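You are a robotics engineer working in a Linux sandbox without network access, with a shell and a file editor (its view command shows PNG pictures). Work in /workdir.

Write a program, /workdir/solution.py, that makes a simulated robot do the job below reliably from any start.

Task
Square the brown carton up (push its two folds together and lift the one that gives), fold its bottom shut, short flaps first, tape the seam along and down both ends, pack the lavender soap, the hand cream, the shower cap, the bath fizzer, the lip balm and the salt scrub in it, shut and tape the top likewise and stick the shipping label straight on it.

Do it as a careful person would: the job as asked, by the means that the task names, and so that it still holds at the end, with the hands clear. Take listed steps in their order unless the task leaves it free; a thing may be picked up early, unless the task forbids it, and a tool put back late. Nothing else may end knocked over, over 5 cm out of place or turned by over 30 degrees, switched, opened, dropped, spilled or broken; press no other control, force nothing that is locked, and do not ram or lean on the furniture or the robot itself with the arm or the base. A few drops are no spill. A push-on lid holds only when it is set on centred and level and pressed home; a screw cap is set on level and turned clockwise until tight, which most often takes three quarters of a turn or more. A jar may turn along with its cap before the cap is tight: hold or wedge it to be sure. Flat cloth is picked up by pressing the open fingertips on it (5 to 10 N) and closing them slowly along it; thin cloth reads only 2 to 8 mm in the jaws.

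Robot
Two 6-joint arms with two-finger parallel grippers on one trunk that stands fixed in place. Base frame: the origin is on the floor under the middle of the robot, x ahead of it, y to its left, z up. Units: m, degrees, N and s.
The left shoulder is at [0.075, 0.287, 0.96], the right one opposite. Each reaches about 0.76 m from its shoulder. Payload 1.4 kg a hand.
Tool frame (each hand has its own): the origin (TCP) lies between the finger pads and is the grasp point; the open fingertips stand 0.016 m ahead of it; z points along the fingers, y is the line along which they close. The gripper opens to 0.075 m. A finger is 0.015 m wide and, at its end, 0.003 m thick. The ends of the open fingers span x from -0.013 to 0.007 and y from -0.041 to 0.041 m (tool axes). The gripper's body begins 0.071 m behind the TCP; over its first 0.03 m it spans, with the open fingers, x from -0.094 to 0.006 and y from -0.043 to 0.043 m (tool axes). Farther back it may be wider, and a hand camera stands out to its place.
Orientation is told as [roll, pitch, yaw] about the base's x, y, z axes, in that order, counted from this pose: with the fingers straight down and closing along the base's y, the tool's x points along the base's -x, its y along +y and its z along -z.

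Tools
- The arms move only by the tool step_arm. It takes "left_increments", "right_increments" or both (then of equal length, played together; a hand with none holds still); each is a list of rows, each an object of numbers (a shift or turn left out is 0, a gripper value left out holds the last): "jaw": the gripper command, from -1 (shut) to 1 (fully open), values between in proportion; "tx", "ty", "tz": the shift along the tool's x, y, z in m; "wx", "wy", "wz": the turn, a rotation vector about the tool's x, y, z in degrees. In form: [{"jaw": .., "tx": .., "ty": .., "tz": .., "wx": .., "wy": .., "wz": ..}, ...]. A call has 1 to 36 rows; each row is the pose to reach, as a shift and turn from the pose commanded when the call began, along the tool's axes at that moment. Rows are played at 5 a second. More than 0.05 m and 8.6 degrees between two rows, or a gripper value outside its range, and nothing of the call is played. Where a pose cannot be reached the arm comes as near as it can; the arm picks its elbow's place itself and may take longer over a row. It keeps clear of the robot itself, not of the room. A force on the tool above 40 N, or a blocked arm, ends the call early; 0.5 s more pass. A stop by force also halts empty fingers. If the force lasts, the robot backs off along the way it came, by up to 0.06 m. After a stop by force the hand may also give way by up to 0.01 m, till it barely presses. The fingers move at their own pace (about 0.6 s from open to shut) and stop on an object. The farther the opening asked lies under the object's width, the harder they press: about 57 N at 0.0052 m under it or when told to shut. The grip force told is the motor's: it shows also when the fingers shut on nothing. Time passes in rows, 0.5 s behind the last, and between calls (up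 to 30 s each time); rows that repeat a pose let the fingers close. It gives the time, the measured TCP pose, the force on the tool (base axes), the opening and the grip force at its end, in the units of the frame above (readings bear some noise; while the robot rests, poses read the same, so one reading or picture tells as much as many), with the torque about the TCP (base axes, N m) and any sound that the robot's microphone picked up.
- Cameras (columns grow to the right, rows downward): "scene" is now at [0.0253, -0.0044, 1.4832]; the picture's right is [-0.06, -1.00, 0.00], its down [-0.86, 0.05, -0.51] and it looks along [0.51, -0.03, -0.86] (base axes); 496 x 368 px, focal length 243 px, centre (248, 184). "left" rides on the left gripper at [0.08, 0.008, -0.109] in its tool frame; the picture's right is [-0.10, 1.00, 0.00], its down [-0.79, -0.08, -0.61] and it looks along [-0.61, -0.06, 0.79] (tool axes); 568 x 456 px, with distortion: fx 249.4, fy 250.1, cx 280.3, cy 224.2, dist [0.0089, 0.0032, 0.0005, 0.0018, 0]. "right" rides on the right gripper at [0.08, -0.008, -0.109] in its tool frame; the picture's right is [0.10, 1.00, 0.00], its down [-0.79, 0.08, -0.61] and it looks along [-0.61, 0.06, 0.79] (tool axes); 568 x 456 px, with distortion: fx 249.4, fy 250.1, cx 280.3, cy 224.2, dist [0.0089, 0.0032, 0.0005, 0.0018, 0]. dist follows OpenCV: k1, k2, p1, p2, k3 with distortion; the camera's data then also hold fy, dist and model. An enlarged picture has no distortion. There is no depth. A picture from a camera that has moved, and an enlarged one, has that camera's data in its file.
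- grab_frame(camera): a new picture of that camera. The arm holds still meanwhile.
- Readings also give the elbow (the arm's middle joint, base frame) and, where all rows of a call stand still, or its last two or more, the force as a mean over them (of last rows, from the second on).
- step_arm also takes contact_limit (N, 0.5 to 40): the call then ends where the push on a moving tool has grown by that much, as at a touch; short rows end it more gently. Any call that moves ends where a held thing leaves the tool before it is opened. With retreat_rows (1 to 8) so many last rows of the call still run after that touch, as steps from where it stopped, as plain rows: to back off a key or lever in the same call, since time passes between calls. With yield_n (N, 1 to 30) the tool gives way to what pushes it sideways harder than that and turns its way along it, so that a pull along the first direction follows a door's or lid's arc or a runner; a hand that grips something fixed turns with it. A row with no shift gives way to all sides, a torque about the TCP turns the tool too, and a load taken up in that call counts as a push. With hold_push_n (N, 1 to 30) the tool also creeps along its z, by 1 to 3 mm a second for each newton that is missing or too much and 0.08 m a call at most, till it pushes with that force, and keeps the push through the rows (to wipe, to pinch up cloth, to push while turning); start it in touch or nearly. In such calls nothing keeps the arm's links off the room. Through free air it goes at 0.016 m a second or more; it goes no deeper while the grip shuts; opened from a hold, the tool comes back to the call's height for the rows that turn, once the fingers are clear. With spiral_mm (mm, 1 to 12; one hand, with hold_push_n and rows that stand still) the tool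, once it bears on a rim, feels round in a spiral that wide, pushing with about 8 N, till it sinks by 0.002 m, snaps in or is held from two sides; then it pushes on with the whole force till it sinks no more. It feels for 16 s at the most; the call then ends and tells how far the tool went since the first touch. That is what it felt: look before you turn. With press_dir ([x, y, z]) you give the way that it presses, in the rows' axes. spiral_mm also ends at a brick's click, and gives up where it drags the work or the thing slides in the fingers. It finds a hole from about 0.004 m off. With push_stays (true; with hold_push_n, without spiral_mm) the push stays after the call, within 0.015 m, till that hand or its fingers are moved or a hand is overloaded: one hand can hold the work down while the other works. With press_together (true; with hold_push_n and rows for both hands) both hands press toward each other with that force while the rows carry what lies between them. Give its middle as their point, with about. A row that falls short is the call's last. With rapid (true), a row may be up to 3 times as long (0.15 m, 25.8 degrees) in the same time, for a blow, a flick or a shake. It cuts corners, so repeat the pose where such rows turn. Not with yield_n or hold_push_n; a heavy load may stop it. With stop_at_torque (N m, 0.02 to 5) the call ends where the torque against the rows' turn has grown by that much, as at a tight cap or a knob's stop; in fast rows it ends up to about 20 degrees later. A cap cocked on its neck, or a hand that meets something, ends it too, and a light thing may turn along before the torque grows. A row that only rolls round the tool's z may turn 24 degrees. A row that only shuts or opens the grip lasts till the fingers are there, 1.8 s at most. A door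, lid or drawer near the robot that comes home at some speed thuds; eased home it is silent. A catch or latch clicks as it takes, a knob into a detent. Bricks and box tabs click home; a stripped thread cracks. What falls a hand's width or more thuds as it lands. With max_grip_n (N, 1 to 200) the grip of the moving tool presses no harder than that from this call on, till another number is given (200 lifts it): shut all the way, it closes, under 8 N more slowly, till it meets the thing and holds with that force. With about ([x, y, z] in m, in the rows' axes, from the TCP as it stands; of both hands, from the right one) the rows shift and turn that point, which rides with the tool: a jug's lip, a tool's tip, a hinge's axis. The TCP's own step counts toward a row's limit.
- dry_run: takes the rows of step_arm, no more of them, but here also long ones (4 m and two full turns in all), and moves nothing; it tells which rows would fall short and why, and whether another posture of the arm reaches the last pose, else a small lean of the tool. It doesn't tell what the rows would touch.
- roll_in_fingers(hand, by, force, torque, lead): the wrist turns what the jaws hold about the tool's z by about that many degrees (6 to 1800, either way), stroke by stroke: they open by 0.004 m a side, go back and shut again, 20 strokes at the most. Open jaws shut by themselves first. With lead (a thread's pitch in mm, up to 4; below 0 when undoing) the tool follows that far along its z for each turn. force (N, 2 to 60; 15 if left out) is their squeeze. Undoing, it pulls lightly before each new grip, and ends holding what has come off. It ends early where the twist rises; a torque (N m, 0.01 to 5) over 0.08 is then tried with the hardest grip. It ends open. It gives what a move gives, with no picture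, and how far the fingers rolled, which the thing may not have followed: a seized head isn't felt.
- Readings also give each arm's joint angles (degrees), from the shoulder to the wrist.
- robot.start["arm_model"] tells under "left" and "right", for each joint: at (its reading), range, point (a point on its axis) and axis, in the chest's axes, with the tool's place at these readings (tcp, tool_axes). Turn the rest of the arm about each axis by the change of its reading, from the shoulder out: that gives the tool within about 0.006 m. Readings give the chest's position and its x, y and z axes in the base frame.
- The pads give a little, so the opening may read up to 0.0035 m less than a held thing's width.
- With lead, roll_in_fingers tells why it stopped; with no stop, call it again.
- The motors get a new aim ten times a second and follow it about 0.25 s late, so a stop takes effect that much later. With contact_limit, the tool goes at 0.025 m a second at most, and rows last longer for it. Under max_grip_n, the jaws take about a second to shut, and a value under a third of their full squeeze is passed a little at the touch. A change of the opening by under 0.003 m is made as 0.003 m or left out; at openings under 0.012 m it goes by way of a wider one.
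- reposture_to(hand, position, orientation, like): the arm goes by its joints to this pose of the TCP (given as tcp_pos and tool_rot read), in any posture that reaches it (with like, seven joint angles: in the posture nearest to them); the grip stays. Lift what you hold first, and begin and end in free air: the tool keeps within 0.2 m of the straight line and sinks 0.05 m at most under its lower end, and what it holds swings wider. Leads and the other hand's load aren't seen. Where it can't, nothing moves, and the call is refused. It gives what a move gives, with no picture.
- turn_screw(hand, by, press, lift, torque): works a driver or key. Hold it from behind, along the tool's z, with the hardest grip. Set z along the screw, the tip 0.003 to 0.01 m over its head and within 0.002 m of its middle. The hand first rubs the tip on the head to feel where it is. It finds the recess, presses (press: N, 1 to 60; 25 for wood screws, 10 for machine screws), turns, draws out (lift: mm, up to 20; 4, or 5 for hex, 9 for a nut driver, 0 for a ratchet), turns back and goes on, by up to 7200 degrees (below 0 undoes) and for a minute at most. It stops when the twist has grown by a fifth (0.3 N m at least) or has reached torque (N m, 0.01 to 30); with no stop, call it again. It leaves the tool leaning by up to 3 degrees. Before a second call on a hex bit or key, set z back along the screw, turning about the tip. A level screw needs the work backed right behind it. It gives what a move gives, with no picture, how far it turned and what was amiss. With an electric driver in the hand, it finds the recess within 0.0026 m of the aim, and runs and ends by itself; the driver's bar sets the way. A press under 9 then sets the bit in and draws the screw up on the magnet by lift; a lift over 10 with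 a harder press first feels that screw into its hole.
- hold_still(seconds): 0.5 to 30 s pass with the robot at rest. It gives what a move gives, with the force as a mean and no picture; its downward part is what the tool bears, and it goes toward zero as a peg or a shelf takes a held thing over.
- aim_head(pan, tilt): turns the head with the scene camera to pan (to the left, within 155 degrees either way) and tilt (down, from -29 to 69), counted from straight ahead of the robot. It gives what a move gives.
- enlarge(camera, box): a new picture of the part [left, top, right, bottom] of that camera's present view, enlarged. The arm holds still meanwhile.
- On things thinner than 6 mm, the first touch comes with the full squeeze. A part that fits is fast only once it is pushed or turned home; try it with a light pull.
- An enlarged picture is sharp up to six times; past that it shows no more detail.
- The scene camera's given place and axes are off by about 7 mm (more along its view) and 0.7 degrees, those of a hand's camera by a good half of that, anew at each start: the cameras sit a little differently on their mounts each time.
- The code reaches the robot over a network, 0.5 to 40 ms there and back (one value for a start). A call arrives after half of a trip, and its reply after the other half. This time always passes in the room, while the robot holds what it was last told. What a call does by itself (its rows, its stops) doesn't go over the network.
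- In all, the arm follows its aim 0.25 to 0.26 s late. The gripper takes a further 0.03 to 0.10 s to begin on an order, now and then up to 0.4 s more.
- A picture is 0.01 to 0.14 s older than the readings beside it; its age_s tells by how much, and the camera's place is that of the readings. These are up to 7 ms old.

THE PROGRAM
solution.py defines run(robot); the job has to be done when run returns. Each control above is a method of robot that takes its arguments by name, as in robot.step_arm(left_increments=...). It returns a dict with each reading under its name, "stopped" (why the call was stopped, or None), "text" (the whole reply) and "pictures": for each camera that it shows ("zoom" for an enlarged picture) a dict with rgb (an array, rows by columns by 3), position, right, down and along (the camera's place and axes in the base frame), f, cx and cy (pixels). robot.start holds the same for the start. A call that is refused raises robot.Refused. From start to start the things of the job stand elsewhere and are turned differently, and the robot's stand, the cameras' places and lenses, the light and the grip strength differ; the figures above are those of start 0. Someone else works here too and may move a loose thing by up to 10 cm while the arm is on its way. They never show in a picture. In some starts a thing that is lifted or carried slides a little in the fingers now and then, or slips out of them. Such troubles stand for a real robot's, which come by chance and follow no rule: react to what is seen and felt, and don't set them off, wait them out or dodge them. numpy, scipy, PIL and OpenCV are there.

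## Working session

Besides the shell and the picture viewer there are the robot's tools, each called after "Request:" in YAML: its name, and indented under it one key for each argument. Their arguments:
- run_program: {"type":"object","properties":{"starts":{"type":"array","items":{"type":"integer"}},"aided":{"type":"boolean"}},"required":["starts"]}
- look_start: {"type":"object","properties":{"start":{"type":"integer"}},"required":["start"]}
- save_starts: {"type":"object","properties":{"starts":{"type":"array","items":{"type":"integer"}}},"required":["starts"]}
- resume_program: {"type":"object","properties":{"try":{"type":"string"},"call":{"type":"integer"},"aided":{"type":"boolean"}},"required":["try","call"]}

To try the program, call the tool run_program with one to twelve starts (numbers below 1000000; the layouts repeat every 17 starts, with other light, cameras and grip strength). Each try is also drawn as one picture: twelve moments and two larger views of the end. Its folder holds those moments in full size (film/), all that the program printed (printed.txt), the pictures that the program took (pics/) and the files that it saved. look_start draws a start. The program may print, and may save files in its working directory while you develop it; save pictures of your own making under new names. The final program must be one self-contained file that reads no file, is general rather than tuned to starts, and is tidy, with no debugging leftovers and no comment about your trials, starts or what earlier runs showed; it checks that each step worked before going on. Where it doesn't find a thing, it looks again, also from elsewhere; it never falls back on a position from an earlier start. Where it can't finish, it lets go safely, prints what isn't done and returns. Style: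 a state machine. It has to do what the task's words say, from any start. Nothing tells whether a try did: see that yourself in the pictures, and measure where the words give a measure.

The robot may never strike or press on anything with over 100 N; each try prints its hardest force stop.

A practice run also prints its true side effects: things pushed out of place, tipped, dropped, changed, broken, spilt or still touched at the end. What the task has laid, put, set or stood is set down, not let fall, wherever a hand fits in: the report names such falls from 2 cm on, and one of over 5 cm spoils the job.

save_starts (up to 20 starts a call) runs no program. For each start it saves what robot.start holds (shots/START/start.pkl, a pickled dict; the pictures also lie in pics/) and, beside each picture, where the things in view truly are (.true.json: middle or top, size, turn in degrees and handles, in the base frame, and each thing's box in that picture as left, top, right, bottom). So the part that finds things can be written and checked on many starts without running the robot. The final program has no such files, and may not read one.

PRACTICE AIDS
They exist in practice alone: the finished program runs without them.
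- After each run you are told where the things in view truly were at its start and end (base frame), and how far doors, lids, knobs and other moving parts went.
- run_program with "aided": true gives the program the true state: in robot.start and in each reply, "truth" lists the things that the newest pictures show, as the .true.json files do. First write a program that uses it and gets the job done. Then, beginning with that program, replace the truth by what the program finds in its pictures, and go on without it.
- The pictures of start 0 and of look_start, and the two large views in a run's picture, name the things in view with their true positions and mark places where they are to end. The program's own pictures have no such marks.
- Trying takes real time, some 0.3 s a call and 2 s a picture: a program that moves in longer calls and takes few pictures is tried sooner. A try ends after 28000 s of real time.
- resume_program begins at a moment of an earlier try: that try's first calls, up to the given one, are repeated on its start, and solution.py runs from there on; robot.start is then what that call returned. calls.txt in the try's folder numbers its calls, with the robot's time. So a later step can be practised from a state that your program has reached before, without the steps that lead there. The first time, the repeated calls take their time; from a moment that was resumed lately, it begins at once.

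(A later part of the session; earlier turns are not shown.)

Request:
run_program:
  starts: [17,19,22,23]
  aided: true

```text
start 17: the program ran to its end; ended at 1521 s after 1162 calls; force stops 0; side effects: none; picture: runs/089_start17/film.png
truly, at the start (base frame, m): lavender soap middle [0.606, -0.259, 0.758], turned 125.0 degrees; brown carton inside top [0.436, 0.133, 0.818], turned -69.0 degrees; hand cream middle [0.526, -0.292, 0.759], turned 119.0 degrees; shower cap middle [0.464, -0.354, 0.757], turned 125.0 degrees; bath fizzer middle [0.403, -0.256, 0.762], turned 119.0 degrees; lip balm middle [0.471, -0.204, 0.754], turned 122.0 degrees; salt scrub middle [0.547, -0.172, 0.762], turned 122.0 degrees; shipping label middle [0.653, 0.327, 0.815], turned -89.0 degrees; brown carton left bottom flap middle [0.386, 0.151, 0.748], turned to 0.0 degrees (shut 90.0, open 0.0); brown carton front bottom flap middle [0.395, 0.117, 0.742], turned to 0.0 degrees (shut 90.0, open 0.0); brown carton left wall middle [0.465, 0.182, 0.748], turned to 2.0 degrees (shut 90.0, open 0.0); brown carton back bottom flap middle [0.449, -0.023, 0.751], turned to 0.0 degrees (shut 90.0, open 0.0); brown carton right bottom flap middle [0.465, -0.054, 0.744], turned to -0.0 degrees (shut 90.0, open 0.0); brown carton back wall middle [0.532, 0.01, 0.751], turned to 178.0 degrees (shut 90.0, open 0.0); brown carton left top flap middle [0.545, 0.213, 0.748], turned to 0.0 degrees (shut 90.0, open 0.0); brown carton front top flap middle [0.561, 0.181, 0.742], turned to 0.0 degrees (shut 90.0, open 0.0)
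truly, at the end (base frame, m): brown carton middle [0.374, 0.061, 0.792], turned 37.0 degrees; shipping label middle [0.407, 0.031, 0.845], turned -52.0 degrees
truly, parts that move: brown carton left bottom flap turns from 90 (shut) to 0 (open) degrees: 0 at the start, 0 to 127.3 on the way, 89.7 at the end; brown carton front bottom flap turns from 90 (shut) to 0 (open) degrees: 0 at the start, -1.6 to 90.3 on the way, 90 at the end; brown carton left wall turns from 90 (shut) to 0 (open) degrees: 2 at the start, 2 to 135 on the way, 89.4 at the end; brown carton back bottom flap turns from 90 (shut) to 0 (open) degrees: 0 at the start, -41.3 to 90.3 on the way, 90 at the end; brown carton right bottom flap turns from 90 (shut) to 0 (open) degrees: -0 at the start, -0 to 126.8 on the way, 89.7 at the end; brown carton back wall turns from 90 (shut) to 0 (open) degrees: 178 at the start, 45 to 178 on the way, 90.6 at the end; brown carton left top flap turns from 90 (shut) to 0 (open) degrees: 0 at the start, -4.3 to 136.3 on the way, 89.9 at the end; brown carton front top flap turns from 90 (shut) to 0 (open) degrees: 0 at the start, -24.1 to 90.3 on the way, 90.2 at the end
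Trouble with taping the seam: something has slipped from the left hand
Trouble with taping the seam: an arm is in the way of the other
Trouble with tipping the carton over: the carton has moved
Trouble with folding the second short flap: the flap is caught
Trouble with folding the second short flap: the flap is caught
The job is done.

start 19: the program ran to its end; ended at 1225 s after 961 calls; force stops 0; side effects: none; picture: runs/089_start19/film.png
truly, at the start (base frame, m): lavender soap middle [0.496, -0.318, 0.758], turned 63.0 degrees; brown carton inside top [0.405, 0.276, 0.818], turned -112.0 degrees; hand cream middle [0.43, -0.262, 0.759], turned 57.0 degrees; shower cap middle [0.347, -0.237, 0.757], turned 63.0 degrees; bath fizzer middle [0.405, -0.138, 0.762], turned 57.0 degrees; lip balm middle [0.482, -0.173, 0.754], turned 60.0 degrees; salt scrub middle [0.546, -0.226, 0.762], turned 60.0 degrees; shipping label middle [0.593, 0.422, 0.815], turned -98.0 degrees; brown carton back bottom flap middle [0.308, 0.154, 0.751], turned to 0.0 degrees (shut 90.0, open 0.0); brown carton back wall middle [0.391, 0.121, 0.751], turned to 178.0 degrees (shut 90.0, open 0.0); brown carton right wall middle [0.377, 0.088, 0.744], turned to 2.0 degrees (shut 90.0, open 0.0); brown carton front bottom flap middle [0.364, 0.293, 0.742], turned to 0.0 degrees (shut 90.0, open 0.0); brown carton back top flap middle [0.473, 0.087, 0.751], turned to 0.0 degrees (shut 90.0, open 0.0); brown carton left bottom flap middle [0.381, 0.324, 0.748], turned to 0.0 degrees (shut 90.0, open 0.0); brown carton right top flap middle [0.456, 0.056, 0.744], turned to -0.0 degrees (shut 90.0, open 0.0); brown carton left wall middle [0.46, 0.292, 0.748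], turned to 2.0 degrees (shut 90.0, open 0.0)
truly, at the end (base frame, m): brown carton middle [0.359, 0.143, 0.792], turned 35.0 degrees; shipping label middle [0.385, 0.112, 0.845], turned -56.0 degrees; red tape gun middle [0.381, 0.582, 0.769], turned 4.0 degrees
truly, parts that move: brown carton back bottom flap turns from 90 (shut) to 0 (open) degrees: 0 at the start, -30.1 to 90.3 on the way, 90 at the end; brown carton back wall turns from 90 (shut) to 0 (open) degrees: 178 at the start, 45 to 178 on the way, 90.9 at the end; brown carton right wall turns from 90 (shut) to 0 (open) degrees: 2 at the start, 2 to 135 on the way, 89.1 at the end; brown carton front bottom flap turns from 90 (shut) to 0 (open) degrees: 0 at the start, -2.6 to 90.3 on the way, 90 at the end; brown carton back top flap turns from 90 (shut) to 0 (open) degrees: 0 at the start, -0.2 to 90.3 on the way, 90.2 at the end; brown carton left bottom flap turns from 90 (shut) to 0 (open) degrees: 0 at the start, 0 to 131.6 on the way, 89.7 at the end; brown carton right top flap turns from 90 (shut) to 0 (open) degrees: -0 at the start, -16.9 to 128.6 on the way, 89.9 at the end; brown carton left wall turns from 90 (shut) to 0 (open) degrees: 2 at the start, 2 to 135 on the way, 89.1 at the end
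Trouble with squaring the carton up: the carton has not opened
The job is done.

start 22: the program ran to its end; ended at 576 s after 443 calls; force stops 2, the hardest at 49 N; side effects: none; picture: runs/089_start22/film.png
truly, at the start (base frame, m): lavender soap middle [0.514, -0.363, 0.758], turned 75.0 degrees; brown carton inside top [0.406, 0.161, 0.818], turned -98.0 degrees; hand cream middle [0.438, -0.322, 0.759], turned 69.0 degrees; shower cap middle [0.351, -0.314, 0.757], turned 75.0 degrees; bath fizzer middle [0.387, -0.205, 0.762], turned 69.0 degrees; lip balm middle [0.47, -0.224, 0.754], turned 72.0 degrees; salt scrub middle [0.544, -0.262, 0.762], turned 72.0 degrees; shipping label middle [0.637, 0.308, 0.815], turned -78.0 degrees; brown carton left bottom flap middle [0.371, 0.202, 0.748], turned to 0.0 degrees (shut 90.0, open 0.0); brown carton front bottom flap middle [0.362, 0.167, 0.742], turned to 0.0 degrees (shut 90.0, open 0.0); brown carton left wall middle [0.455, 0.189, 0.748], turned to 2.0 degrees (shut 90.0, open 0.0); brown carton back bottom flap middle [0.34, 0.019, 0.751], turned to 0.0 degrees (shut 90.0, open 0.0); brown carton back wall middle [0.428, 0.006, 0.751], turned to 178.0 degrees (shut 90.0, open 0.0); brown carton left top flap middle [0.539, 0.177, 0.748], turned to 0.0 degrees (shut 90.0, open 0.0); brown carton front top flap middle [0.538, 0.142, 0.742], turned to 0.0 degrees (shut 90.0, open 0.0); brown carton right bottom flap middle [0.339, -0.016, 0.744], turned to -0.0 degrees (shut 90.0, open 0.0)
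truly, at the end (base frame, m): brown carton middle [0.429, 0.021, 0.866], turned -152.0 degrees; lavender soap middle [0.519, -0.387, 0.758], turned 85.0 degrees; brown carton inside top [0.465, -0.047, 0.911], turned -152.0 degrees; hand cream middle [0.437, -0.36, 0.759], turned 79.0 degrees; shower cap middle [0.35, -0.367, 0.757], turned 85.0 degrees; bath fizzer middle [0.367, -0.253, 0.762], turned 79.0 degrees; lip balm middle [0.452, -0.258, 0.754], turned 82.0 degrees; salt scrub middle [0.531, -0.283, 0.762], turned 82.0 degrees; shipping label middle [0.637, 0.308, 0.815], turned -78.0 degrees
truly, parts that move: brown carton left bottom flap turns from 90 (shut) to 0 (open) degrees: 0 at the start, 0 to 130.5 on the way, 66.7 at the end; brown carton front bottom flap turns from 90 (shut) to 0 (open) degrees: 0 at the start, -4.9 to 7 on the way, -2.1 at the end; brown carton left wall turns from 90 (shut) to 0 (open) degrees: 2 at the start, 2 to 135 on the way, 86.4 at the end; brown carton back bottom flap turns from 90 (shut) to 0 (open) degrees: 0 at the start, -94 to 0 on the way, -51.4 at the end; brown carton back wall turns from 90 (shut) to 0 (open) degrees: 178 at the start, 45 to 178 on the way, 93.6 at the end; brown carton left top flap turns from 90 (shut) to 0 (open) degrees: 0 at the start, -1.3 to 0 on the way, -1.3 at the end; brown carton front top flap turns from 90 (shut) to 0 (open) degrees: 0 at the start, -8.7 to 1.9 on the way, -8.7 at the end; brown carton right bottom flap turns from 90 (shut) to 0 (open) degrees: -0 at the start, -0 to 130.1 on the way, 66.8 at the end
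Trouble with standing it on end: the flap is not between the fingers
Trouble with folding the second long flap: stopped in row 2 (left hand): the force on the tool passed its limit at 49 N (the readings are from after the stop); the commanded pose is now the measured one
Trouble with folding the second long flap: stopped in row 2 (left hand): the force on the tool passed its limit at 44 N (the readings are from after the stop); the commanded pose is now the measured one
Trouble with folding the second long flap: the flap has sprung back
Not done: folding the second long flap, and all that comes after it.

start 23: the program ran to its end; ended at 549 s after 431 calls; force stops 0; side effects: none; picture: runs/089_start23/film.png
truly, at the start (base frame, m): lavender soap middle [0.429, -0.475, 0.758], turned 25.0 degrees; brown carton inside top [0.407, 0.117, 0.818], turned -112.0 degrees; hand cream middle [0.411, -0.39, 0.759], turned 19.0 degrees; shower cap middle [0.36, -0.319, 0.757], turned 25.0 degrees; bath fizzer middle [0.466, -0.276, 0.762], turned 19.0 degrees; lip balm middle [0.506, -0.351, 0.754], turned 22.0 degrees; salt scrub middle [0.525, -0.432, 0.762], turned 22.0 degrees; shipping label middle [0.64, 0.229, 0.815], turned -69.0 degrees; brown carton back bottom flap middle [0.31, -0.006, 0.751], turned to 0.0 degrees (shut 90.0, open 0.0); brown carton right bottom flap middle [0.3, -0.04, 0.744], turned to -0.0 degrees (shut 90.0, open 0.0); brown carton front bottom flap middle [0.366, 0.133, 0.742], turned to 0.0 degrees (shut 90.0, open 0.0); brown carton back wall middle [0.392, -0.039, 0.751], turned to 178.0 degrees (shut 90.0, open 0.0); brown carton left bottom flap middle [0.383, 0.164, 0.748], turned to 0.0 degrees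 (shut 90.0, open 0.0); brown carton right wall middle [0.379, -0.072, 0.744], turned to 2.0 degrees (shut 90.0, open 0.0); brown carton left wall middle [0.462, 0.133, 0.748], turned to 2.0 degrees (shut 90.0, open 0.0); brown carton back top flap middle [0.475, -0.072, 0.751], turned to 0.0 degrees (shut 90.0, open 0.0)
truly, at the end (base frame, m): brown carton middle [0.344, 0.052, 0.866], turned -137.0 degrees; lavender soap middle [0.429, -0.475, 0.758], turned 25.0 degrees; brown carton inside top [0.396, -0.004, 0.911], turned -137.0 degrees; hand cream middle [0.411, -0.39, 0.759], turned 19.0 degrees; shower cap middle [0.36, -0.319, 0.757], turned 25.0 degrees; bath fizzer middle [0.419, -0.296, 0.762], turned 20.0 degrees; lip balm middle [0.506, -0.351, 0.754], turned 22.0 degrees; salt scrub middle [0.525, -0.432, 0.762], turned 22.0 degrees; shipping label middle [0.64, 0.229, 0.815], turned -69.0 degrees
truly, parts that move: brown carton back bottom flap turns from 90 (shut) to 0 (open) degrees: 0 at the start, -36.6 to 90.3 on the way, 90.3 at the end; brown carton right bottom flap turns from 90 (shut) to 0 (open) degrees: -0 at the start, -0 to 127.4 on the way, 90 at the end; brown carton front bottom flap turns from 90 (shut) to 0 (open) degrees: 0 at the start, -2.2 to 90.3 on the way, 90.3 at the end; brown carton back wall turns from 90 (shut) to 0 (open) degrees: 178 at the start, 45 to 178 on the way, 91.5 at the end; brown carton left bottom flap turns from 90 (shut) to 0 (open) degrees: 0 at the start, 0 to 130 on the way, 90 at the end; brown carton right wall turns from 90 (shut) to 0 (open) degrees: 2 at the start, 2 to 135 on the way, 88.5 at the end; brown carton left wall turns from 90 (shut) to 0 (open) degrees: 2 at the start,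 2 to 135 on the way, 88.5 at the end; brown carton back top flap turns from 90 (shut) to 0 (open) degrees: 0 at the start, 0 to 1.2 on the way, 1.2 at the end
Trouble with tipping the carton over: a pose is out of reach of the right arm
Trouble with tipping the carton over: a pose is out of reach of the right arm
Trouble with tipping the carton over: a pose is out of reach of the right arm
Not done: tipping the carton over, and all that comes after it.
```

```bash
cd /workdir; cut -c1-200 runs/089_start22/log.txt | sed -n '/== stand/,$p' | head -190
```

```text
== stand call 154 t 175 cpu 26
   choose stand_up right 107 room 24 clear 46 apart 60
   stand (-0.02, 30, 50, -1)
      [156] see carton: 411 107 -3 79 1 -8 1 -2 r0.75 n213 | true 413 103 -3 80 0 0 -0 0
[161] pinched r [310  61 922] e[ 1 -1 -2] 0d F[1 0 2] w0
      [162] snap 449 105 -1 77 0 -1 -0 1
TROUBLE stand the flap is not between the fingers
[162]  l [301 329 983] e[ 1 -1 -1] 0d F[-2 -1 -1] w0 | r [310  61 922] e[ 1 -1 -2] 0d F[1 0 2] w0
   choose back_off right 0 room 51 clear 36 apart 60
      [166] see tape gun: 514 480 -0 r0.86 n271 
      [167] see label feeder: 633 308 12 r0.89 n205 | true 637 308 12
      [168] see carton: 447 106 -1 77 2 -1 1 -4 r0.74 n346 | true 449 105 -1 90 nan nan nan nan
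      [169] see tray: 445 -287 72 r0.87 n165 
      [170] see leaflet: 792 219 -10 r0.81 n215 
      [171] see lavender soap: 512 -362 75 0 0 0 r0.94 n115 | true 514 -363 75
      [172] see hand cream: 437 -321 69 0 0 0 r0.93 n124 | true 438 -322 69
      [173] see salt scrub: 542 -261 0 0 0 0 r0.83 n67 | true 544 -262 72
      [174] see shower cap: 350 -314 75 0 0 0 r0.90 n97 | true 351 -314 75
      [175] see bath fizzer: 386 -204 -22 0 0 0 r0.85 n89 | true 387 -205 69
      [176] see lip balm: 470 -224 0 0 0 0 r0.75 n58 | true 470 -224 72
== stand call 176 t 196 cpu 30
   choose stand_up right 103 room 25 clear 51 apart 60
   stand (-0.02, 30, 34, -1)
      [178] see carton: 447 108 -1 76 4 -2 0 -4 r0.75 n264 | true 449 105 -1 77 0 -1 -0 1
[183] pinched r [354  53 927] e[ 9 -1 11] 4d F[-1  1  0] w3
      [184] snap 459 120 -4 68 0 -29 -0 1
[190] stood r [450 -60 984] e[4 1 8] 2d F[ -2   0 -11] w3
      [191] snap 450 29 33 66 0 1 -0 -4
   choose off_flap right 6 room 20 clear 60 apart 60
      [196] see carton: 451 30 33 65 -1 1 1 -9 r0.65 n538 (267) (-12) | true 450 29 33 66 nan 1 -0 -8
== ready_gun call 196 t 229 cpu 33
   move gun 514 480 -0 -> 514 480 -55 2 1.18
      [198] see tape gun: 514 480 0 r0.79 n180 | true 515 480 0
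[202] gun l [383 452 748] e[ 0  0 -2] 0d F[ 2  2 -1] w22
      [210] see tape gun: 511 476 -55 r0.75 n182 | true 512 477 -54
== near_flap call 210 t 249 cpu 35
   trace right 2.1 46/44 54/26 56/21 58/20 59/17 60/15 61/16 60/14 60/19 61/19 59/17 57/12 54/11 41/9
   choose pinch left 9 room 22 clear 60 apart 9
   pinch (np.float64(-0.085), -30, -90)
   choose off_flap left 3 room 16 clear 60 apart 60
      [212] see carton: 451 30 33 66 -1 1 1 -9 r0.63 n496 | true 450 29 33 66 0 1 -0 -8
[215] pinch l [511 152 965] e[ 0  0 -1] 0d F[ 3 -1 -1] w3
      [221] see carton: 405 8 34 74 -1 1 0 -9 r0.68 n460 (244) (68) | true 403 7 34 75 0 -1 nan -8
   trace right 4.0 29/30 22/16 24/20 25/22 27/17 28/14 29/13 30/8 29/17 40/15 49/14 49/16 53/11 40/9
   check  right room [29. 24. 25. 27. 28. 30. 31. 32.] apart [60 60 59 50 43 35 25 14]
[228] 13 l [ 83  77 227] e[1 0 0] 0d F[-3  4 -5] w3 | r [-103   40  228] e[-1  2  0] 1d F[5 1 0] w32
      [231] snap 424 17 35 88 0 -1 35 -8
[232] 45 l [ 86  75 228] e[ 4 -2  1] 1d F[-2 -2  1] w3 | r [-77  38 210] e[-4  0 -5] 1d F[ 7 -1 -3] w32
[234] 60 l [ 87  72 229] e[ 5 -5  2] 2d F[-5  2 -6] w3 | r [-61  36 207] e[ 3 -2  3] 1d F[ 3  0 -4] w0
[235] 75 l [ 80  80 227] e[-2  4  0] 1d F[-1 -2  4] w3 | r [-51  26 197] e[ 5 -4  7] 3d F[ 3  0 -3] w0
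[237] 105 l [ 80  81 227] e[-2  4  0] 1d F[ 0 -3 -2] w3 | r [-56   6 163] e[0 1 1] 0d F[ 1  0 -3] w0
[239] 131 l [ 81  81 227] e[-1  4  0] 1d F[ 1 -3 -3] w3 | r [-67  -1 139] e[-1 -1 -1] 1d F[ 1  0 -1] w0
      [240] snap 411 15 33 87 0 0 130 -8
   choose off_flap left 5 room 16 clear 60 apart 60
      [247] see carton: 415 16 34 87 1 0 64 -8 r0.75 n494 (295) (268) | true 413 15 34 87 0 -0 67 -8
== far_flap call 247 t 298 cpu 42
   trace left 1.2 23/23 25/13 26/14 27/17 29/19 30/22 33/25 35/24 24/17 29/16 20/13 21/9 24/13 24/13
   choose pinch right 74 room 44 clear 60 apart 59
   pinch (np.float64(-0.07), 30, 90)
   choose off_flap right 6 room 35 clear 60 apart 60
      [249] see carton: 415 16 34 87 0 0 62 -8 r0.74 n478 | true 413 15 34 87 0 -0 67 -8
[252] pinch r [396 -88 966] e[0 1 0] 1d F[-2 -2 -5] w3
   trace left 0.8 25/23 27/13 28/14 29/17 31/19 32/22 34/25 37/24 26/17 31/20 22/21 23/18 25/13 26/13
   check  left room [25. 27. 28. 29. 31. 32. 34. 37.] apart [60 60 60 60 60 60 60 60]
[259] 13 l [101 -38 227] e[-1  0 -1] 0d F[-4 -2 -1] w0 | r [-70 -75 226] e[0 1 0] 0d F[ 0  0 -4] w3
      [262] snap 403 12 34 93 29 -0 67 -1
[263] 45 l [ 77 -38 215] e[4 0 0] 1d F[-5  2 -4] w0 | r [-71 -75 225] e[-1  1 -1] 0d F[ 1  0 -7] w3
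[264] 60 l [ 62 -38 210] e[-1  0  6] 1d F[ 0 -3 -2] w0 | r [-71 -74 225] e[-1  2 -1] 0d F[ 6  0 -1] w3
[265] 75 l [ 56 -36 193] e[ 0 -7  2] 1d F[-3  4 -4] w0 | r [-71 -74 225] e[-1  2 -1] 0d F[ 1  0 -4] w3
[267] 105 l [ 55  -6 162] e[-2 -1  0] 1d F[ 0  2 -3] w0 | r [-70 -74 225] e[0 2 0] 1d F[ 2 -1 -4] w3
[269] 131 l [ 66   3 139] e[0 3 0] 1d F[ 1  1 -4] w0 | r [-69 -74 225] e[ 0  1 -1] 0d F[ 0 -1 -7] w3
      [270] snap 409 18 34 87 130 -0 67 -1
   choose off_flap right 6 room 36 clear 60 apart 60
      [277] see carton: 417 16 33 86 68 -1 65 -7 r0.71 n482 (270) (254) | true 415 16 33 87 67 -1 67 -6
== right_flap call 277 t 334 cpu 47
   choose plan_edge right 426 room 9 clear 13 apart 20
      [280] see carton: 416 17 34 86 68 -1 65 -7 r0.71 n236 | true 415 16 33 87 67 -1 67 -6
[283] bar l [ 58  19 173] e[ 0 -3  5] 1d F[ 0  0 -5] w0 | r [ 89 -38 288] e[-1  4 -2] 1d F[0 1 0] w0
      [284] snap 415 16 33 87 98 -1 106 -6
[293] 24 l [ 60  25 173] e[2 3 5] 2d F[ 0 -2 -4] w0 | r [ 84 -30 185] e[ -6 -27 -65] 14d F[ 3  3 -1] w0
   choose leave left 2 room 18 clear -2 apart 18
[298] 52 l [ 73 327 242] e[ 1  1 -2] 0d F[-1 -1  1] w0 | r [ 90  11 198] e[  1 -15 -31] 7d F[-2  2 -2] w0
      [299] snap 361 67 45 87 67 -1 67 -84
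[302] 86 l [ 73 327 242] e[ 0  1 -2] 0d F[ 0 -1 -1] w0 | r [ 94  39 183] e[ 5 -3  8] 3d F[  3   1 -11] w0
      [303] snap 350 82 46 87 67 nan 67 -88
      [307] see carton: 433 31 46 90 96 0 80 31 r0.18 n449 (14) (-1) | true 352 75 46 87 67 -1 67 nan
      [308] see carton: 354 75 46 86 68 -1 66 23 r0.68 n878 (-104) (469) (464) | true 352 75 46 87 67 -1 67 nan
== left_flap call 308 t 380 cpu 59
   choose plan_edge left 352 room 30 clear 24 apart 60
      [310] see carton: 354 76 46 86 68 -0 65 22 r0.69 n444 | true 352 75 46 87 67 -1 67 -52
[319] 24 l [ -4  22 260] e[-6 -1 13] 4d F[ -2  -4 -22] w0 | r [-327 -241  245] e[3 0 1] 0d F[-1  0  0] w0
[322] 52 l [ -6 -11 262] e[-8 -4 38] 10d F[ -4  -6 -24] w0 | r [-327 -241  245] e[3 0 1] 0d F[0 1 0] w0
      [323] snap 395 35 46 90 67 7 67 -52
   call 326 | stopped in row 2 (left hand): the force on the tool passed its limit at 49 N (the readings are from after the stop); the commanded pose is now the measured one
TROUBLE left_flap stopped in row 2 (left hand): the force on the tool passed its limit at 49 N (the readings are from after the stop); the commanded pose is now the measured one
[326]  l [ 371   40 1002] e[0 0 0] 0d F[-1  0 -4] w0 | r [ 302 -328  985] e[2 2 1] 0d F[ 0  0 -1] w0
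   choose back_off left 18 room 27 clear 2 apart 60
      [331] see label feeder: 633 308 12 r0.89 n205 | true 637 308 12
      [332] see carton: 352 107 36 96 77 42 78 17 r0.18 n459 (13) (-3) | true 412 -10 36 90 nan nan nan nan
      [333] see carton: 411 -11 36 87 68 0 66 27 r0.70 n921 (-115) (506) (472) | true 412 -10 36 90 nan nan nan nan
      [334] see tray: 446 -282 72 r0.64 n139 
      [335] see tray: 444 -287 72 r0.58 n298 (120) (127) 
      [336] see leaflet: 791 219 -9 r0.80 n215 
      [337] see lavender soap: 512 -362 75 0 0 0 r0.94 n115 | true 514 -363 75
      [338] see hand cream: 437 -321 69 0 0 0 r0.92 n124 | true 438 -322 69
      [339] see salt scrub: 543 -261 0 0 0 0 r0.66 n67 | true 544 -262 72
      [340] see salt scrub: 543 -261 0 0 0 0 r0.66 n134 (68) (68) | true 544 -262 72
      [341] see shower cap: 350 -314 74 0 0 0 r0.89 n97 | true 351 -314 75
      [342] see bath fizzer: 386 -204 -22 0 0 0 r0.83 n89 | true 387 -205 69
      [343] see lip balm: 470 -223 0 0 0 0 r0.74 n58 | true 470 -224 72
      [344] see tape gun: 510 476 -54 r0.81 n275 
== left_flap call 344 t 419 cpu 74
   choose plan_edge left 352 room 28 clear 24 apart 60
      [346] see carton: 411 -11 36 86 68 0 66 27 r0.71 n443 | true 409 -12 36 87 67 0 67 -52
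[351] 24 l [ -3  23 260] e[-6  0 13] 4d F[ -3  -6 -24] w0 | r [-606 -311  243] e[ 3  0 -1] 1d F[ 1 -1  0] w0
[354] 52 l [-10  -6 267] e[-13   1  42] 11d F[ -2 -10 -23] w0 | r [-606 -311  243] e[ 3  0 -1] 1d F[-1 -1  1] w0
      [355] snap 435 -57 35 90 67 7 67 -52
   call 358 | stopped in row 2 (left hand): the force on the tool passed its limit at 44 N (the readings are from after the stop); the commanded pose is now the measured one
TROUBLE left_flap stopped in row 2 (left hand): the force on the tool passed its limit at 44 N (the readings are from after the stop); the commanded pose is now the measured one
[358]  l [ 423  -51 1005] e[0 0 0] 0d F[  0  -2 -10] w0 | r [ 102 -618  983] e[ 2  2 -1] 1d F[ 0 -1  0] w0
   choose back_off left 18 room 11 clear 7 apart 60
   call 361 | left hand out of reach, approached as far as the arm can: row 22 (row 22: joint 4 at its end (1 is at the shoulder); short by 0.037 m and 3.0 degrees)
      [363] see label feeder: 633 308 12 r0.89 n205 | true 637 308 12
      [364] see carton: 435 -68 43 77 63 1 64 31 r0.36 n450 (18) (90) | true 447 -91 29 90 nan nan nan nan
      [365] see carton: 450 -90 28 92 68 2 65 30 r0.67 n877 (186) (457) (428) | true 447 -91 29 90 nan nan nan nan
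      [366] see tray: 438 -322 82 r0.73 n111 
      [367] see leaflet: 792 219 -10 r0.82 n215 
      [368] see lavender soap: 518 -386 85 0 0 0 r0.93 n114 | true 519 -387 85
      [369] see hand cream: 436 -359 79 0 0 0 r0.90 n124 | true 437 -360 79
      [370] see salt scrub: 549 -255 0 0 0 0 r0.10 n50 | true 531 -283 82
      [371] see salt scrub: 502 -265 0 0 0 0 r0.19 n80 (-8) (3) | true 531 -283 82
      [372] see salt scrub: 347 -358 85 0 -24 0 r0.59 n59 (15) (24) | true 531 -283 82
      [373] see salt scrub: 347 -370 85 0 -24 0 r0.61 n69 | true 531 -283 82
   choose look_from right 835 room 39 clear 60 apart 60
      [376] see salt scrub: 532 -281 0 -0 9 8 r0.47 n124 (39) (26) | true 531 -283 82
      [377] see salt scrub: 532 -281 0 -0 9 8 r0.47 n124 | true 531 -283 82
   choose look_from right 2032 room 26 clear 43 apart 60
      [380] see salt scrub: 531 -281 0 -0 7 9 r0.52 n189 (71) (45) | true 531 -283 82
      [381] see salt scrub: 530 -281 0 -0 8 9 r0.53 n189 | true 531 -283 82
      [382] see shower cap: 360 -312 72 0 0 0 r0.22 n97 | true 350 -367 85
      [383] see shower cap: 350 -367 85 0 0 0 r0.94 n192 (-11) (152) | true 350 -367 85
      [384] see bath fizzer: 396 -218 -26 0 0 0 r0.21 n44 | true 367 -253 79
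      [385] see bath fizzer: 367 -253 -12 0 0 0 r0.86 n176 (-12) (126) | true 367 -253 79
      [386] see lip balm: 458 -230 0 0 0 0 r0.55 n10 | true 452 -258 82
      [387] see lip balm: 452 -257 0 0 0 0 r0.74 n74 (0) (44) | true 452 -258 82
      [388] see tape gun: 510 476 -54 r0.83 n275 
== bring_back call 388 t 488 cpu 101
   choose pinch left 216 room 23 clear 60 apart 60
   pinch (np.float64(-0.010000000000000009), -35, 90)
   choose off_flap left 12 room 14 clear 60 apart 60
      [391] see carton: 466 -85 27 90 68 2 65 30 r0.68 n93 | true 465 -85 27 88 67 1 67 -52
[394] pinch l [422 -19 967] e[1 0 1] 1d F[ 2 -1  0] w3
[399] dragged l [384  81 967] e[0 0 0] 0d F[-2  4 -3] w3
      [400] snap 438 17 33 89 67 5 67 -52
   choose off_flap left 6 room 15 clear 60 apart 60
      [405] see carton: 439 16 33 87 68 1 62 25 r0.69 n476 (257) (2) | true 437 15 33 87 nan 0 67 -52
== left_flap call 405 t 526 cpu 105
   choose plan_edge left 374 room 21 clear 20 apart 60
      [407] see carton: 439 16 33 87 68 1 60 25 r0.70 n448 | true 437 15 33 87 66 0 67 -52
[416] 24 l [  3  14 261] e[-6  0 13] 4d F[  0  -6 -20] w0 | r [-303 -218  246] e[ 2 -4  2] 0d F[ 0 -1  0] w0
[419] 52 l [ -2 -18 264] e[-11  -3  38] 9d F[  0  -9 -22] w0 | r [-303 -218  246] e[ 2 -4  2] 0d F[ 0  0 -1] w0
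      [420] snap 463 -32 32 90 67 7 67 -51
[423] 86 l [ -8 -52 261] e[-17 -21  84] 20d F[  0 -12 -35] w0 | r [-303 -218  246] e[ 2 -4  2] 0d F[-1  0  0] w0
      [424] snap 476 -63 30 90 67 7 67 -51
      [428] see carton: 441 -3 33 82 67 1 61 95 r0.25 n419 (39) (41) | true 461 -49 28 86 nan -2 67 -51
      [429] see carton: 462 -48 28 87 68 -2 63 28 r0.67 n942 (-102) (494) (455) | true 461 -49 28 86 nan -2 67 -51
TROUBLE left_flap the flap has sprung back
[429]  l [298 330 984] e[-2  0  0] 0d F[-1 -1 -1] w0 | r [ 304 -332  986] e[ 4 -2  2] 0d F[-1 -1  0] w0
      [432] see label feeder: 634 308 12 r0.89 n205 | true 637 308 12
      [433] see carton: 462 -48 28 86 68 -2 63 28 r0.67 n468 | true 465 -47 28 90 nan nan nan nan
      [434] see tray: 438 -324 82 r0.65 n165 
      [435] see tray: 437 -324 82 r0.62 n330 (152) (155) 
      [436] see leaflet: 791 219 -9 r0.81 n215 
      [437] see lavender soap: 518 -386 85 0 0 0 r0.93 n114 | true 519 -387 85
      [438] see hand cream: 436 -359 79 0 0 0 r0.90 n124 | true 437 -360 79
      [439] see salt scrub: 533 -282 0 -0 2 4 r0.76 n67 | true 531 -283 82
      [440] see shower cap: 350 -367 84 0 0 0 r0.95 n96 | true 350 -367 85
      [441] see bath fizzer: 367 -253 -12 0 0 0 r0.89 n88 | true 367 -253 79
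      [442] see lip balm: 451 -257 0 0 0 0 r0.78 n58 | true 452 -258 82
      [443] see tape gun: 510 476 -54 r0.82 n275 
```

```bash
cd /workdir/src; cat i_square.py l_flip.py
```

```text
# ---------------------------------------------------- squaring the carton up

# The angle between the walls, the push on the folds, and how much of the sideways shift has been made.
SQUARING = ((2, 26, 0), (5, 26, 0), (9, 23, 0), (15, 17, 0), (25, 12, 0), (40, 8.5, 0), (55, 6, 0), (70, 5, 0), (85, 4.5, 0),
            (88, 4.5, 0.33), (92, 4.5, 0.67), (100, 3.5, 1))
FORK = 0.045


def corner(angle):
    """The fold that gives, in the frame of the lying carton."""
    return V(0, -HALF[0] - 2 * HALF[1] * cos(angle), CARD + 2 * HALF[1] * sin(angle))


def outline(angle):
    """Points round the ends and the middle of the lying carton."""
    ring = np.array([HALF[0] * Y, -HALF[0] * Y, corner(angle), corner(angle) + 2 * HALF[0] * Y])
    ring = np.concatenate([np.linspace(a, b, 7, endpoint=False) for a, b in zip(ring, np.roll(ring, 1, 0))])
    return np.concatenate([ring + X * x for x in (-WALL / 2 - FLAP, 0, WALL / 2 + FLAP)])


def on_fold(h, angle, lean=0, pitch=0):
    """A shut tool on its fold: the left one low at the fold that stays, the right one just under the one that rises."""
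    if h == 'left':
        up = np.interp(angle, (55, 70, 85, 92), (0, 0.002, 0.012, 0.015))
        return tip([0, HALF[0] + 0.4 * up, 0.0015 + up], leaning(np.interp(angle, (70, 100), (-35, -44)), pitch))
    under = spin(0, -12) @ V(0, np.interp(angle, (0, 60), (0.002, 0.006)), np.interp(angle, (10, 50), (0.005, 0.012)))
    return tip(corner(angle) - under, leaning(5 + lean * np.interp(angle, (40, 90), (0, 1)), pitch))


def fork(angle, pitch=0):
    """The right tool astride the raised fold, with a finger on the top wall and one on the side wall."""
    steep = max(angle, 68)
    along = FORK * cos(22) - CARD / sin(steep) + (FORK * sin(22) - CARD) * cos(steep) / sin(steep)
    return tip(corner(angle) + V(0, along, CARD), leaning(22, pitch), FORK / 2)


def flap_edge(shape, x, flap):
    """A frame in the middle of a flap's free edge, with x into the flap and z out of its outer face."""
    return shape.frames(x[None])[0, 4 + flap] @ pose(FLAP * Z, np.column_stack([-Z, Y, X]))


def on_flap(h, spot, side, flip, depth=0.022, slope=0):
    """A tool round a flap's edge, in the edge's frame: at a spot along it, turned inward by side, and sloping down."""
    return pose([0, -SIDE[h] * spot, 0.008 * slope / 42], spin(1, slope)) @ tip(depth * X, spin(2, -SIDE[h] * side) @ axes(X, x=flip * Y))


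def squaring_cost(g, rows):
    """For rows of x, y, heading of the flat carton and of its later shift to the right: how much room the squaring lacks."""
    F, shut = flat(*rows.T[:3]), hand_balls(0)
    later = F @ flat(0, -np.maximum(rows[:, 3], 0), 0, 0)
    pushes = [('left', [shifted(on_fold('left', 2, 0, pitch), 0.018 * Y) for pitch in (0, 10)], shut),
              ('right', [shifted(on_fold('right', 2), -0.018 * Y)], shut), ('right', [on_fold('right', 70, 25, 10)], shut)]
    grips = [('right', [fork(135, 10)], hand_balls(FORK)),
             ('right', [pose(corner(78) + V(-WALL / 2 - FLAP, HALF[0], 0)) @ on_flap('right', -0.02, side, -1, -0.02, 48) for side in (10, 30)], hand_balls(0.056))]
    rising = np.concatenate([outline(angle) for angle in (2, 45, 90)])
    return (crowding(g, g.carton, F, rising, pushes, 0.025) + crowding(g, g.carton, later, np.r_[outline(110), outline(135)], grips, 0.025)
            + (rows[:, 3] / 0.25) ** 2)


def best_shift(g):
    """The shift that suits the flat carton where it lies, and the cost."""
    rows = np.array([[*g.carton.x[:3], shift] for shift in np.linspace(0, 0.15, 11)])
    costs = squaring_cost(g, rows)
    return rows[costs.argmin(), 3], costs.min()


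def squaring_place(g):
    here = np.r_[g.carton.x[:3], 0.05]
    return cheapest(lambda rows: squaring_cost(g, rows) + (((rows - here) / (0.25, 0.25, 70, 9)) ** 2).sum(1), here, (0.04, 0.04, 12, 0.04))


def slide_flat(g, goal):
    """Both hands press on the flat carton and slide it."""
    way, paths = [blend(g.carton.frame, goal, s) for s in np.linspace(0, 1, 5)], {}
    keys = [(y, about_z, lean) for y in (0, 0.05) for about_z in (-20, 0, 20, 40, 60) for lean in (10, 20, 30, 40)]
    for h, spot in zip(HANDS, (V(0, 0.08, 0.008), V(0, -0.15, 0.012))):
        options = [[F @ tip(spot - y * Y, spin(2, SIDE[h] * about_z) @ leaning(-SIDE[h] * lean, 8)) for F in way] for y, about_z, lean in keys]
        options = [[shifted(P[0], 0.035 * Z)] + P for P in options]
        above, *paths[h] = options[choose(g, h, options, cost=V(*[y + abs(about_z) / 400 + abs(25 - lean) / 150 for y, about_z, lean in keys]))]
        g.travel(h, above, width=0)
    g.confirm(g.carton, slack=0.015)
    g.follow({h: [shifted(P[0], up * Z) for up in (0.015, 0.005)] for h, P in paths.items()}, v=0.05)
    g.push = dict.fromkeys(HANDS, -9 * Z)
    g.follow({h: [P[0]] * 2 for h, P in paths.items()}, v=0.03)
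    g.show('pressed', F=way[0])  # dev
    g.drag = {h: 3 * unit(P[-1][:3, 3] - P[0][:3, 3] + 1e-6) for h, P in paths.items()}
    g.carton.expect(frame=goal)
    g.follow({h: P[1:] for h, P in paths.items()}, v=0.06, w=15, most=4)
    g.show('slid', F=goal)  # dev
    g.relax(*HANDS)
    g.move({h: shifted(g.aim[h], 0.04 * Z) for h in HANDS}, v=0.06)


def push_folds(g, shift, vigour):
    """The hands push the two folds together while the right one lifts its fold, till the walls are past square."""
    C, paths, out = g.carton.frame, {}, {}
    keys = [(lean, pitch) for lean in (0, 12, 25, 35) for pitch in (0, 5, 10)]
    for h in HANDS:
        options = [[C @ shifted(on_fold(h, angle, *key), -share * shift * Y) for angle, _, share in SQUARING] for key in keys]
        paths[h], out[h] = options[choose(g, h, options, cost=V(*[lean / 150 + pitch / 80 for lean, pitch in keys]))], SIDE[h] * C[:3, 1]
        g.travel(h, shifted(paths[h][0], 0.018 * out[h] + 0.04 * Z), width=0)
    moved = g.confirm(g.carton)
    paths = {h: [moved @ T for T in P] for h, P in paths.items()}
    g.follow({h: [shifted(P[0], 0.018 * out[h] + up * Z) for up in (0.02, 0.008)] for h, P in paths.items()}, v=0.06)
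    for h in HANDS:
        g.touch(h, -0.021 * Z, 4.5, 0.0035)
        table = tip_of(g.tcp(h))[2] - TABLE
        g.show('table', [h], F=C)  # dev
        if abs(table) > 0.009:
            raise Trouble('the table is not felt beside the fold')
        paths[h] = [shifted(T, table * Z) for T in paths[h]]
    g.move({h: shifted(P[0], 0.016 * out[h] + 0.006 * Z) for h, P in paths.items()}, v=0.05)
    g.follow({h: [shifted(P[0], off * out[h]) for off in (0.015, 0.011, 0.007)] for h, P in paths.items()}, v=0.05, most=4)
    g.move({h: shifted(P[0], -0.002 * out[h]) for h, P in paths.items()}, v=0.03, rest=1)
    g.show('in', F=C)  # dev
    for k, (angle, force, _) in enumerate(SQUARING):
        force *= vigour if angle < 20 else 1
        g.push = {'left': -force * (out['left'] + 0.25 * Z), 'right': -force * out['right'] - angle / 30 * Z}
        g.move({h: P[k] for h, P in paths.items()}, v=0.06, rest=int(angle < 20))
        g.show(angle, F=C)  # dev
        if angle in (2, 15, 55, 100): g.snap(at(C, [0, -0.03, 0.06]), 2)  # dev
        stuck = angle == 40 and np.linalg.norm(tip_of(g.tcp('left')) - tip_of(g.tcp('right'))) > 0.366
        if stuck:
            g.move({'right': paths['right'][0]}, v=0.06)
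            break
    else:
        g.carton.expect(frame=C @ pose(-shift * Y), angle=43)
    g.push = {h: np.zeros(3) for h in HANDS}
    if not stuck:
        g.move({'right': [shifted(T, shift * out['right']) for T in paths['right'][8:4:-1]]}, v=0.08)
    g.move({h: shifted(g.aim[h], 0.02 * out[h] + 0.01 * Z) for h in HANDS}, v=0.06)
    g.move({h: shifted(g.aim[h], 0.02 * out[h] + 0.04 * Z) for h in HANDS}, v=0.1)


def overbend(g):
    """The right hand bends the half open carton as far as it goes, so that it springs back to nearly square."""
    C, start = g.carton.frame, g.carton.angle
    left, angles = C[:3, 1], (start, *np.linspace(start + 8, 104, 5), 112, 120, 128, 135)
    options = [[C @ fork(angle, pitch) for angle in (*angles, 90, 80, 72)] for pitch in (0, 6, 12, 20)]
    path = options[choose(g, 'right', options, width=FORK, cost=V(0, 0.05, 0.1, 0.4))]
    options = [[C @ tip([0, HALF[0] + y, z], leaning(-42, pitch)) for y, z in ((0.025, 0.03), (0.015, 0.008), (0.005, 0.008), (0.03, 0.03), (0.06, 0.09), (0.12, 0.14))]
               for pitch in (-10, 0, 10)]
    stop = options[choose(g, 'left', options, cost=V(0.1, 0, 0.1))]
    g.travel('left', stop[0], width=0)
    g.travel('right', shifted(path[0], 0.03 * Z - 0.015 * left), width=FORK)
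    g.still_there(g.carton)
    g.follow({'left': stop[1], 'right': shifted(path[0], 0.004 * Z - 0.012 * left)}, v=0.06)
    g.move({'left': stop[2], 'right': path[0]}, v=0.05)
    for angle, T in zip(angles[1:], path[1:]):
        g.push['right'] = 3.5 * (angle < 105) * left - np.interp(angle, (70, 100), (1, 7)) * Z
        g.move({'right': T}, v=0.07, rest=int(angle in (104, 135)))
        if angle in (104, 135): g.show(angle, F=C); g.snap(at(C, [0, -0.03, 0.06]), 2)  # dev
        if angle == 104:
            g.move({'left': stop[3:]}, v=0.12)
    g.carton.expect(angle=77)
    g.push['right'] = -2 * Z
    g.move({'right': path[8:4:-1]}, v=0.06)
    g.push['right'] = np.zeros(3)
    g.move({'right': [shifted(T, 0.004 * k * Z) for k, T in enumerate(path[-3:])] + [shifted(path[-1], 0.05 * Z - 0.06 * left)]}, v=0.07)


def stand_up(g, h, way, S):
    """A hand pinches the near flap of the lying carton's top wall, and stands the carton on its far end, at S."""
    carton, blocks = g.carton, g.boxes(g.carton)
    start = flap_edge(carton.shape, carton.x, RIGHT if way == STANDING else 4 + NEAR)
    body = at(inv(start), carton.shape.points(carton.x[None])[0][0, ::9])
    goal = np.r_[spot_of(S), carton.x[3:] if way == STANDING else SHUT_BELOW]
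    end = flap_edge(CARTON[way], goal, RIGHT if way == STANDING else FAR)

    def lifted(E):
        P = at(E, body)
        ups = TABLE + np.arange(0.025, 0.11, 0.01) - P[:, 2].min()
        return shifted(E, Z * ups[np.argmax(np.minimum(clearance(P + ups[:, None, None] * Z, np.zeros(len(P)), blocks), 0.015))])

    ways = {slope: [lifted(blend(start @ pose(R=spin(1, slope)), end, s)) for s in np.linspace(0, 1, 7)] + [end] for slope in (26, 34, 42, 50, 57)}
    keys = [(spot, side, slope, flip) for spot in (-0.04, -0.02, 0, 0.02) for side in range(-10, 41, 10) for slope in ways for flip in (1, -1)]
    options = [[start @ on_flap(h, spot, side, flip, depth, slope) for depth in (-0.02, 0.022)] + [E @ on_flap(h, spot, side, flip) for E in ways[slope]]
               for spot, side, slope, flip in keys]
    cost = V(*[3 * abs(spot + 0.01) + abs(side - 10) / 150 + abs(slope - 38) / 60 for spot, side, slope, _ in keys])
    best = choose(g, h, options, width=0.066, other=g.body(OTHER[h]), cost=cost)
    path, slope = options[best], keys[best][2]
    log('   stand', keys[best])  # dev
    g.travel(h, path[0], width=0.056 + 0.015 * (slope > 42))
    g.confirm(carton)
    g.follow({h: path[:2]})
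    for width, ahead, up in ((0.04, 0.001, 0.006), (0.025, 0.004, 0.017), (0, 0.008, 0.033)):
        g.move({h: shifted(path[1], slope / 42 * (ahead * start[:3, 0] + up * Z))}, v=0.03, rest=2, width={h: width})
    g.show('pinched', [h]); g.snap(start[:3, 3], 2)  # dev
    if not 0.0015 < g.width(h) < 0.007:
        raise Trouble('the flap is not between the fingers')
    g.load[h] = Load(mass=0.09)
    carton.expect(way, S)
    g.move({h: path[2:-1]}, v=0.11, w=35)
    g.follow({h: [shifted(path[-1], up * Z) for up in (0.028, 0.022)]}, v=0.05)
    g.touch(h, -0.03 * Z, 5, 0.005)
    g.show('stood', [h]); g.snap(end[:3, 3], 2)  # dev
    g.load[h] = EMPTY
    release(g, h)




# -------------------------------------------------- turning the carton over

SQUEEZE, OFF = 13, 0.022     # with what force the hands hold it, and from how far they close in


def body_frame(S, pitch):
    """The middle of the walls of a carton with a shut bottom: it stands on its open flaps at pitch 0 and on its end wall at 90."""
    corners = np.array([[x, 0, z] for x in (-HALF[0] - CARD, HALF[0] + CARD) for z in (-WALL / 2 - FLAP, WALL / 2 + CARD)])
    return S @ pose(-Z * (corners @ spin(1, pitch).T)[:, 2].min(), spin(1, pitch))


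def body_block(B):
    return block(B, (-0.114, -0.079, -0.126), (0.114, 0.079, 0.054))


def clasps(g, h, start, goal, tilt, steps):
    """The way of the carton's middle from start to goal, the merit of a hand's best grip for it, and that grip's tool poses.

    Both open fingertips are on a long wall. They grip only where they stand nearly square on it: the left ones do so
    for tipping, and the right ones are a pivot."""
    shares = np.linspace(0, 1, steps)
    way = np.array([shifted(body_frame(blend(start, goal, s), tilt * s), 0.012 * Z * (tilt > 0)) for s in shares])
    leans = (-12, 12) if tilt and h == 'left' else (-30, -22, -12, 12, 22, 35, 50)
    roll, a, b = np.array([(roll, a, b) for roll in range(0, 360, 10) for a in leans for b in leans if a * b > 0]).T[..., None]
    R = spin(1, roll) @ axes(-SIDE[h] * Y, x=Z) @ spin(1, a + (b - a) * shares)
    T = way @ pose(V(0 if tilt else -0.045, SIDE[h] * (HALF[1] + CARD), -0.005) - R @ TIP - 0.007 * np.sign(a)[..., None] * R[..., 0], R)
    ends = T[:, [0, -1]].copy()
    ends[..., :3, 3] += SIDE[h] * OFF * way[[0, -1], :3, 1]
    cost = np.abs(np.diff(ik(h, T)[0], axis=1)).max((1, 2)) * steps / 1000 + np.abs(T[:, 0, 2, 1]) * (tilt == 0) / 2
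    merit = merits(g, h, np.concatenate([T, ends], 1), [[body_block(B)] for B in (*way, way[0], way[-1])], 0.05, cost=cost)
    log('   clasp', h, brief(spot_of(goal)), tilt, merit.max().round(2), *[round(v[merit.argmax()] * k) for v, k in zip(g.spared, (1, 1000))]) if steps > 3 else 0  # dev
    return way, merit.max(), T[merit.argmax()]


def tipping_place(g):
    """Where the hands can best tip the carton onto its end wall."""
    rows = np.array([(x, y, yaw) for x in (0.36, 0.39, 0.42, 0.45) for y in (-0.02, 0.015, 0.05, 0.085, 0.12) for yaw in (2, 11)])
    body = Solid((-0.13, -0.08, 0), (0.115, 0.08, 0.075), step=0.025).points
    costs = crowding(g, g.carton, flat(*rows.T), body, []) + (((rows - (0.41, 0.02, 11)) / (0.15, 0.25, 40)) ** 2).sum(1)
    return max(((min(clasps(g, h, flat(*rows[k]), flat(*rows[k]), 90, 3)[1] for h in HANDS) - costs[k], k, flat(*rows[k])) for k in np.argsort(costs)[:12]))[2]


def carry(g, goal, tilt):
    """Both hands take the standing carton by its long walls, and slide it to the goal or tip it onto its far end wall there."""
    grips = {}
    for h in HANDS:
        way, _, grips[h] = clasps(g, h, g.carton.frame, goal, tilt, 10 if tilt else 4)
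        if tilt:
            grips[h] = [shifted(grips[h][0], -0.012 * Z), *grips[h], shifted(grips[h][-1], -0.012 * Z)]
    way = [way[0], *way, way[-1]] if tilt else way

    def press(k, off, force, v):
        for h in HANDS:
            g.push[h] = -SIDE[h] * force * way[k][:3, 1]
        g.move({h: shifted(grips[h][k], way[k][:3, 1] * SIDE[h] * off) for h in HANDS}, v=v, w=15)
        g.show(k, F=way[k])  # dev
        return (g.force('right') - g.force('left')) @ way[k][:3, 1] / 2

    for h in HANDS:
        g.travel(h, shifted(grips[h][0], way[0][:3, 1] * SIDE[h] * OFF), width=0.05)
    g.confirm(g.carton)
    g.carton.expect(g.carton.way + (tilt > 0), goal)
    g.follow({h: [shifted(grips[h][0], way[0][:3, 1] * SIDE[h] * off) for off in (0.013, 0.005)] for h in HANDS}, v=0.05)
    depth = next((d for d in (0, 0.004, 0.008, 0.012) if press(0, -d, SQUEEZE, 0.025) > 0.75 * SQUEEZE), None)
    held = depth is not None
    for k in range(1, len(way)):
        held = held and press(k, -depth, SQUEEZE, 0.05) > 0.4 * SQUEEZE
        if k in (1, 6): g.snap(way[k][:3, 3], 2)  # dev
    g.relax(*HANDS)
    g.move({h: shifted(g.aim[h], way[-1][:3, 1] * SIDE[h] * OFF) for h in HANDS}, v=0.04)
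    if not held:
        raise Trouble('the carton has slipped from between the hands')
```

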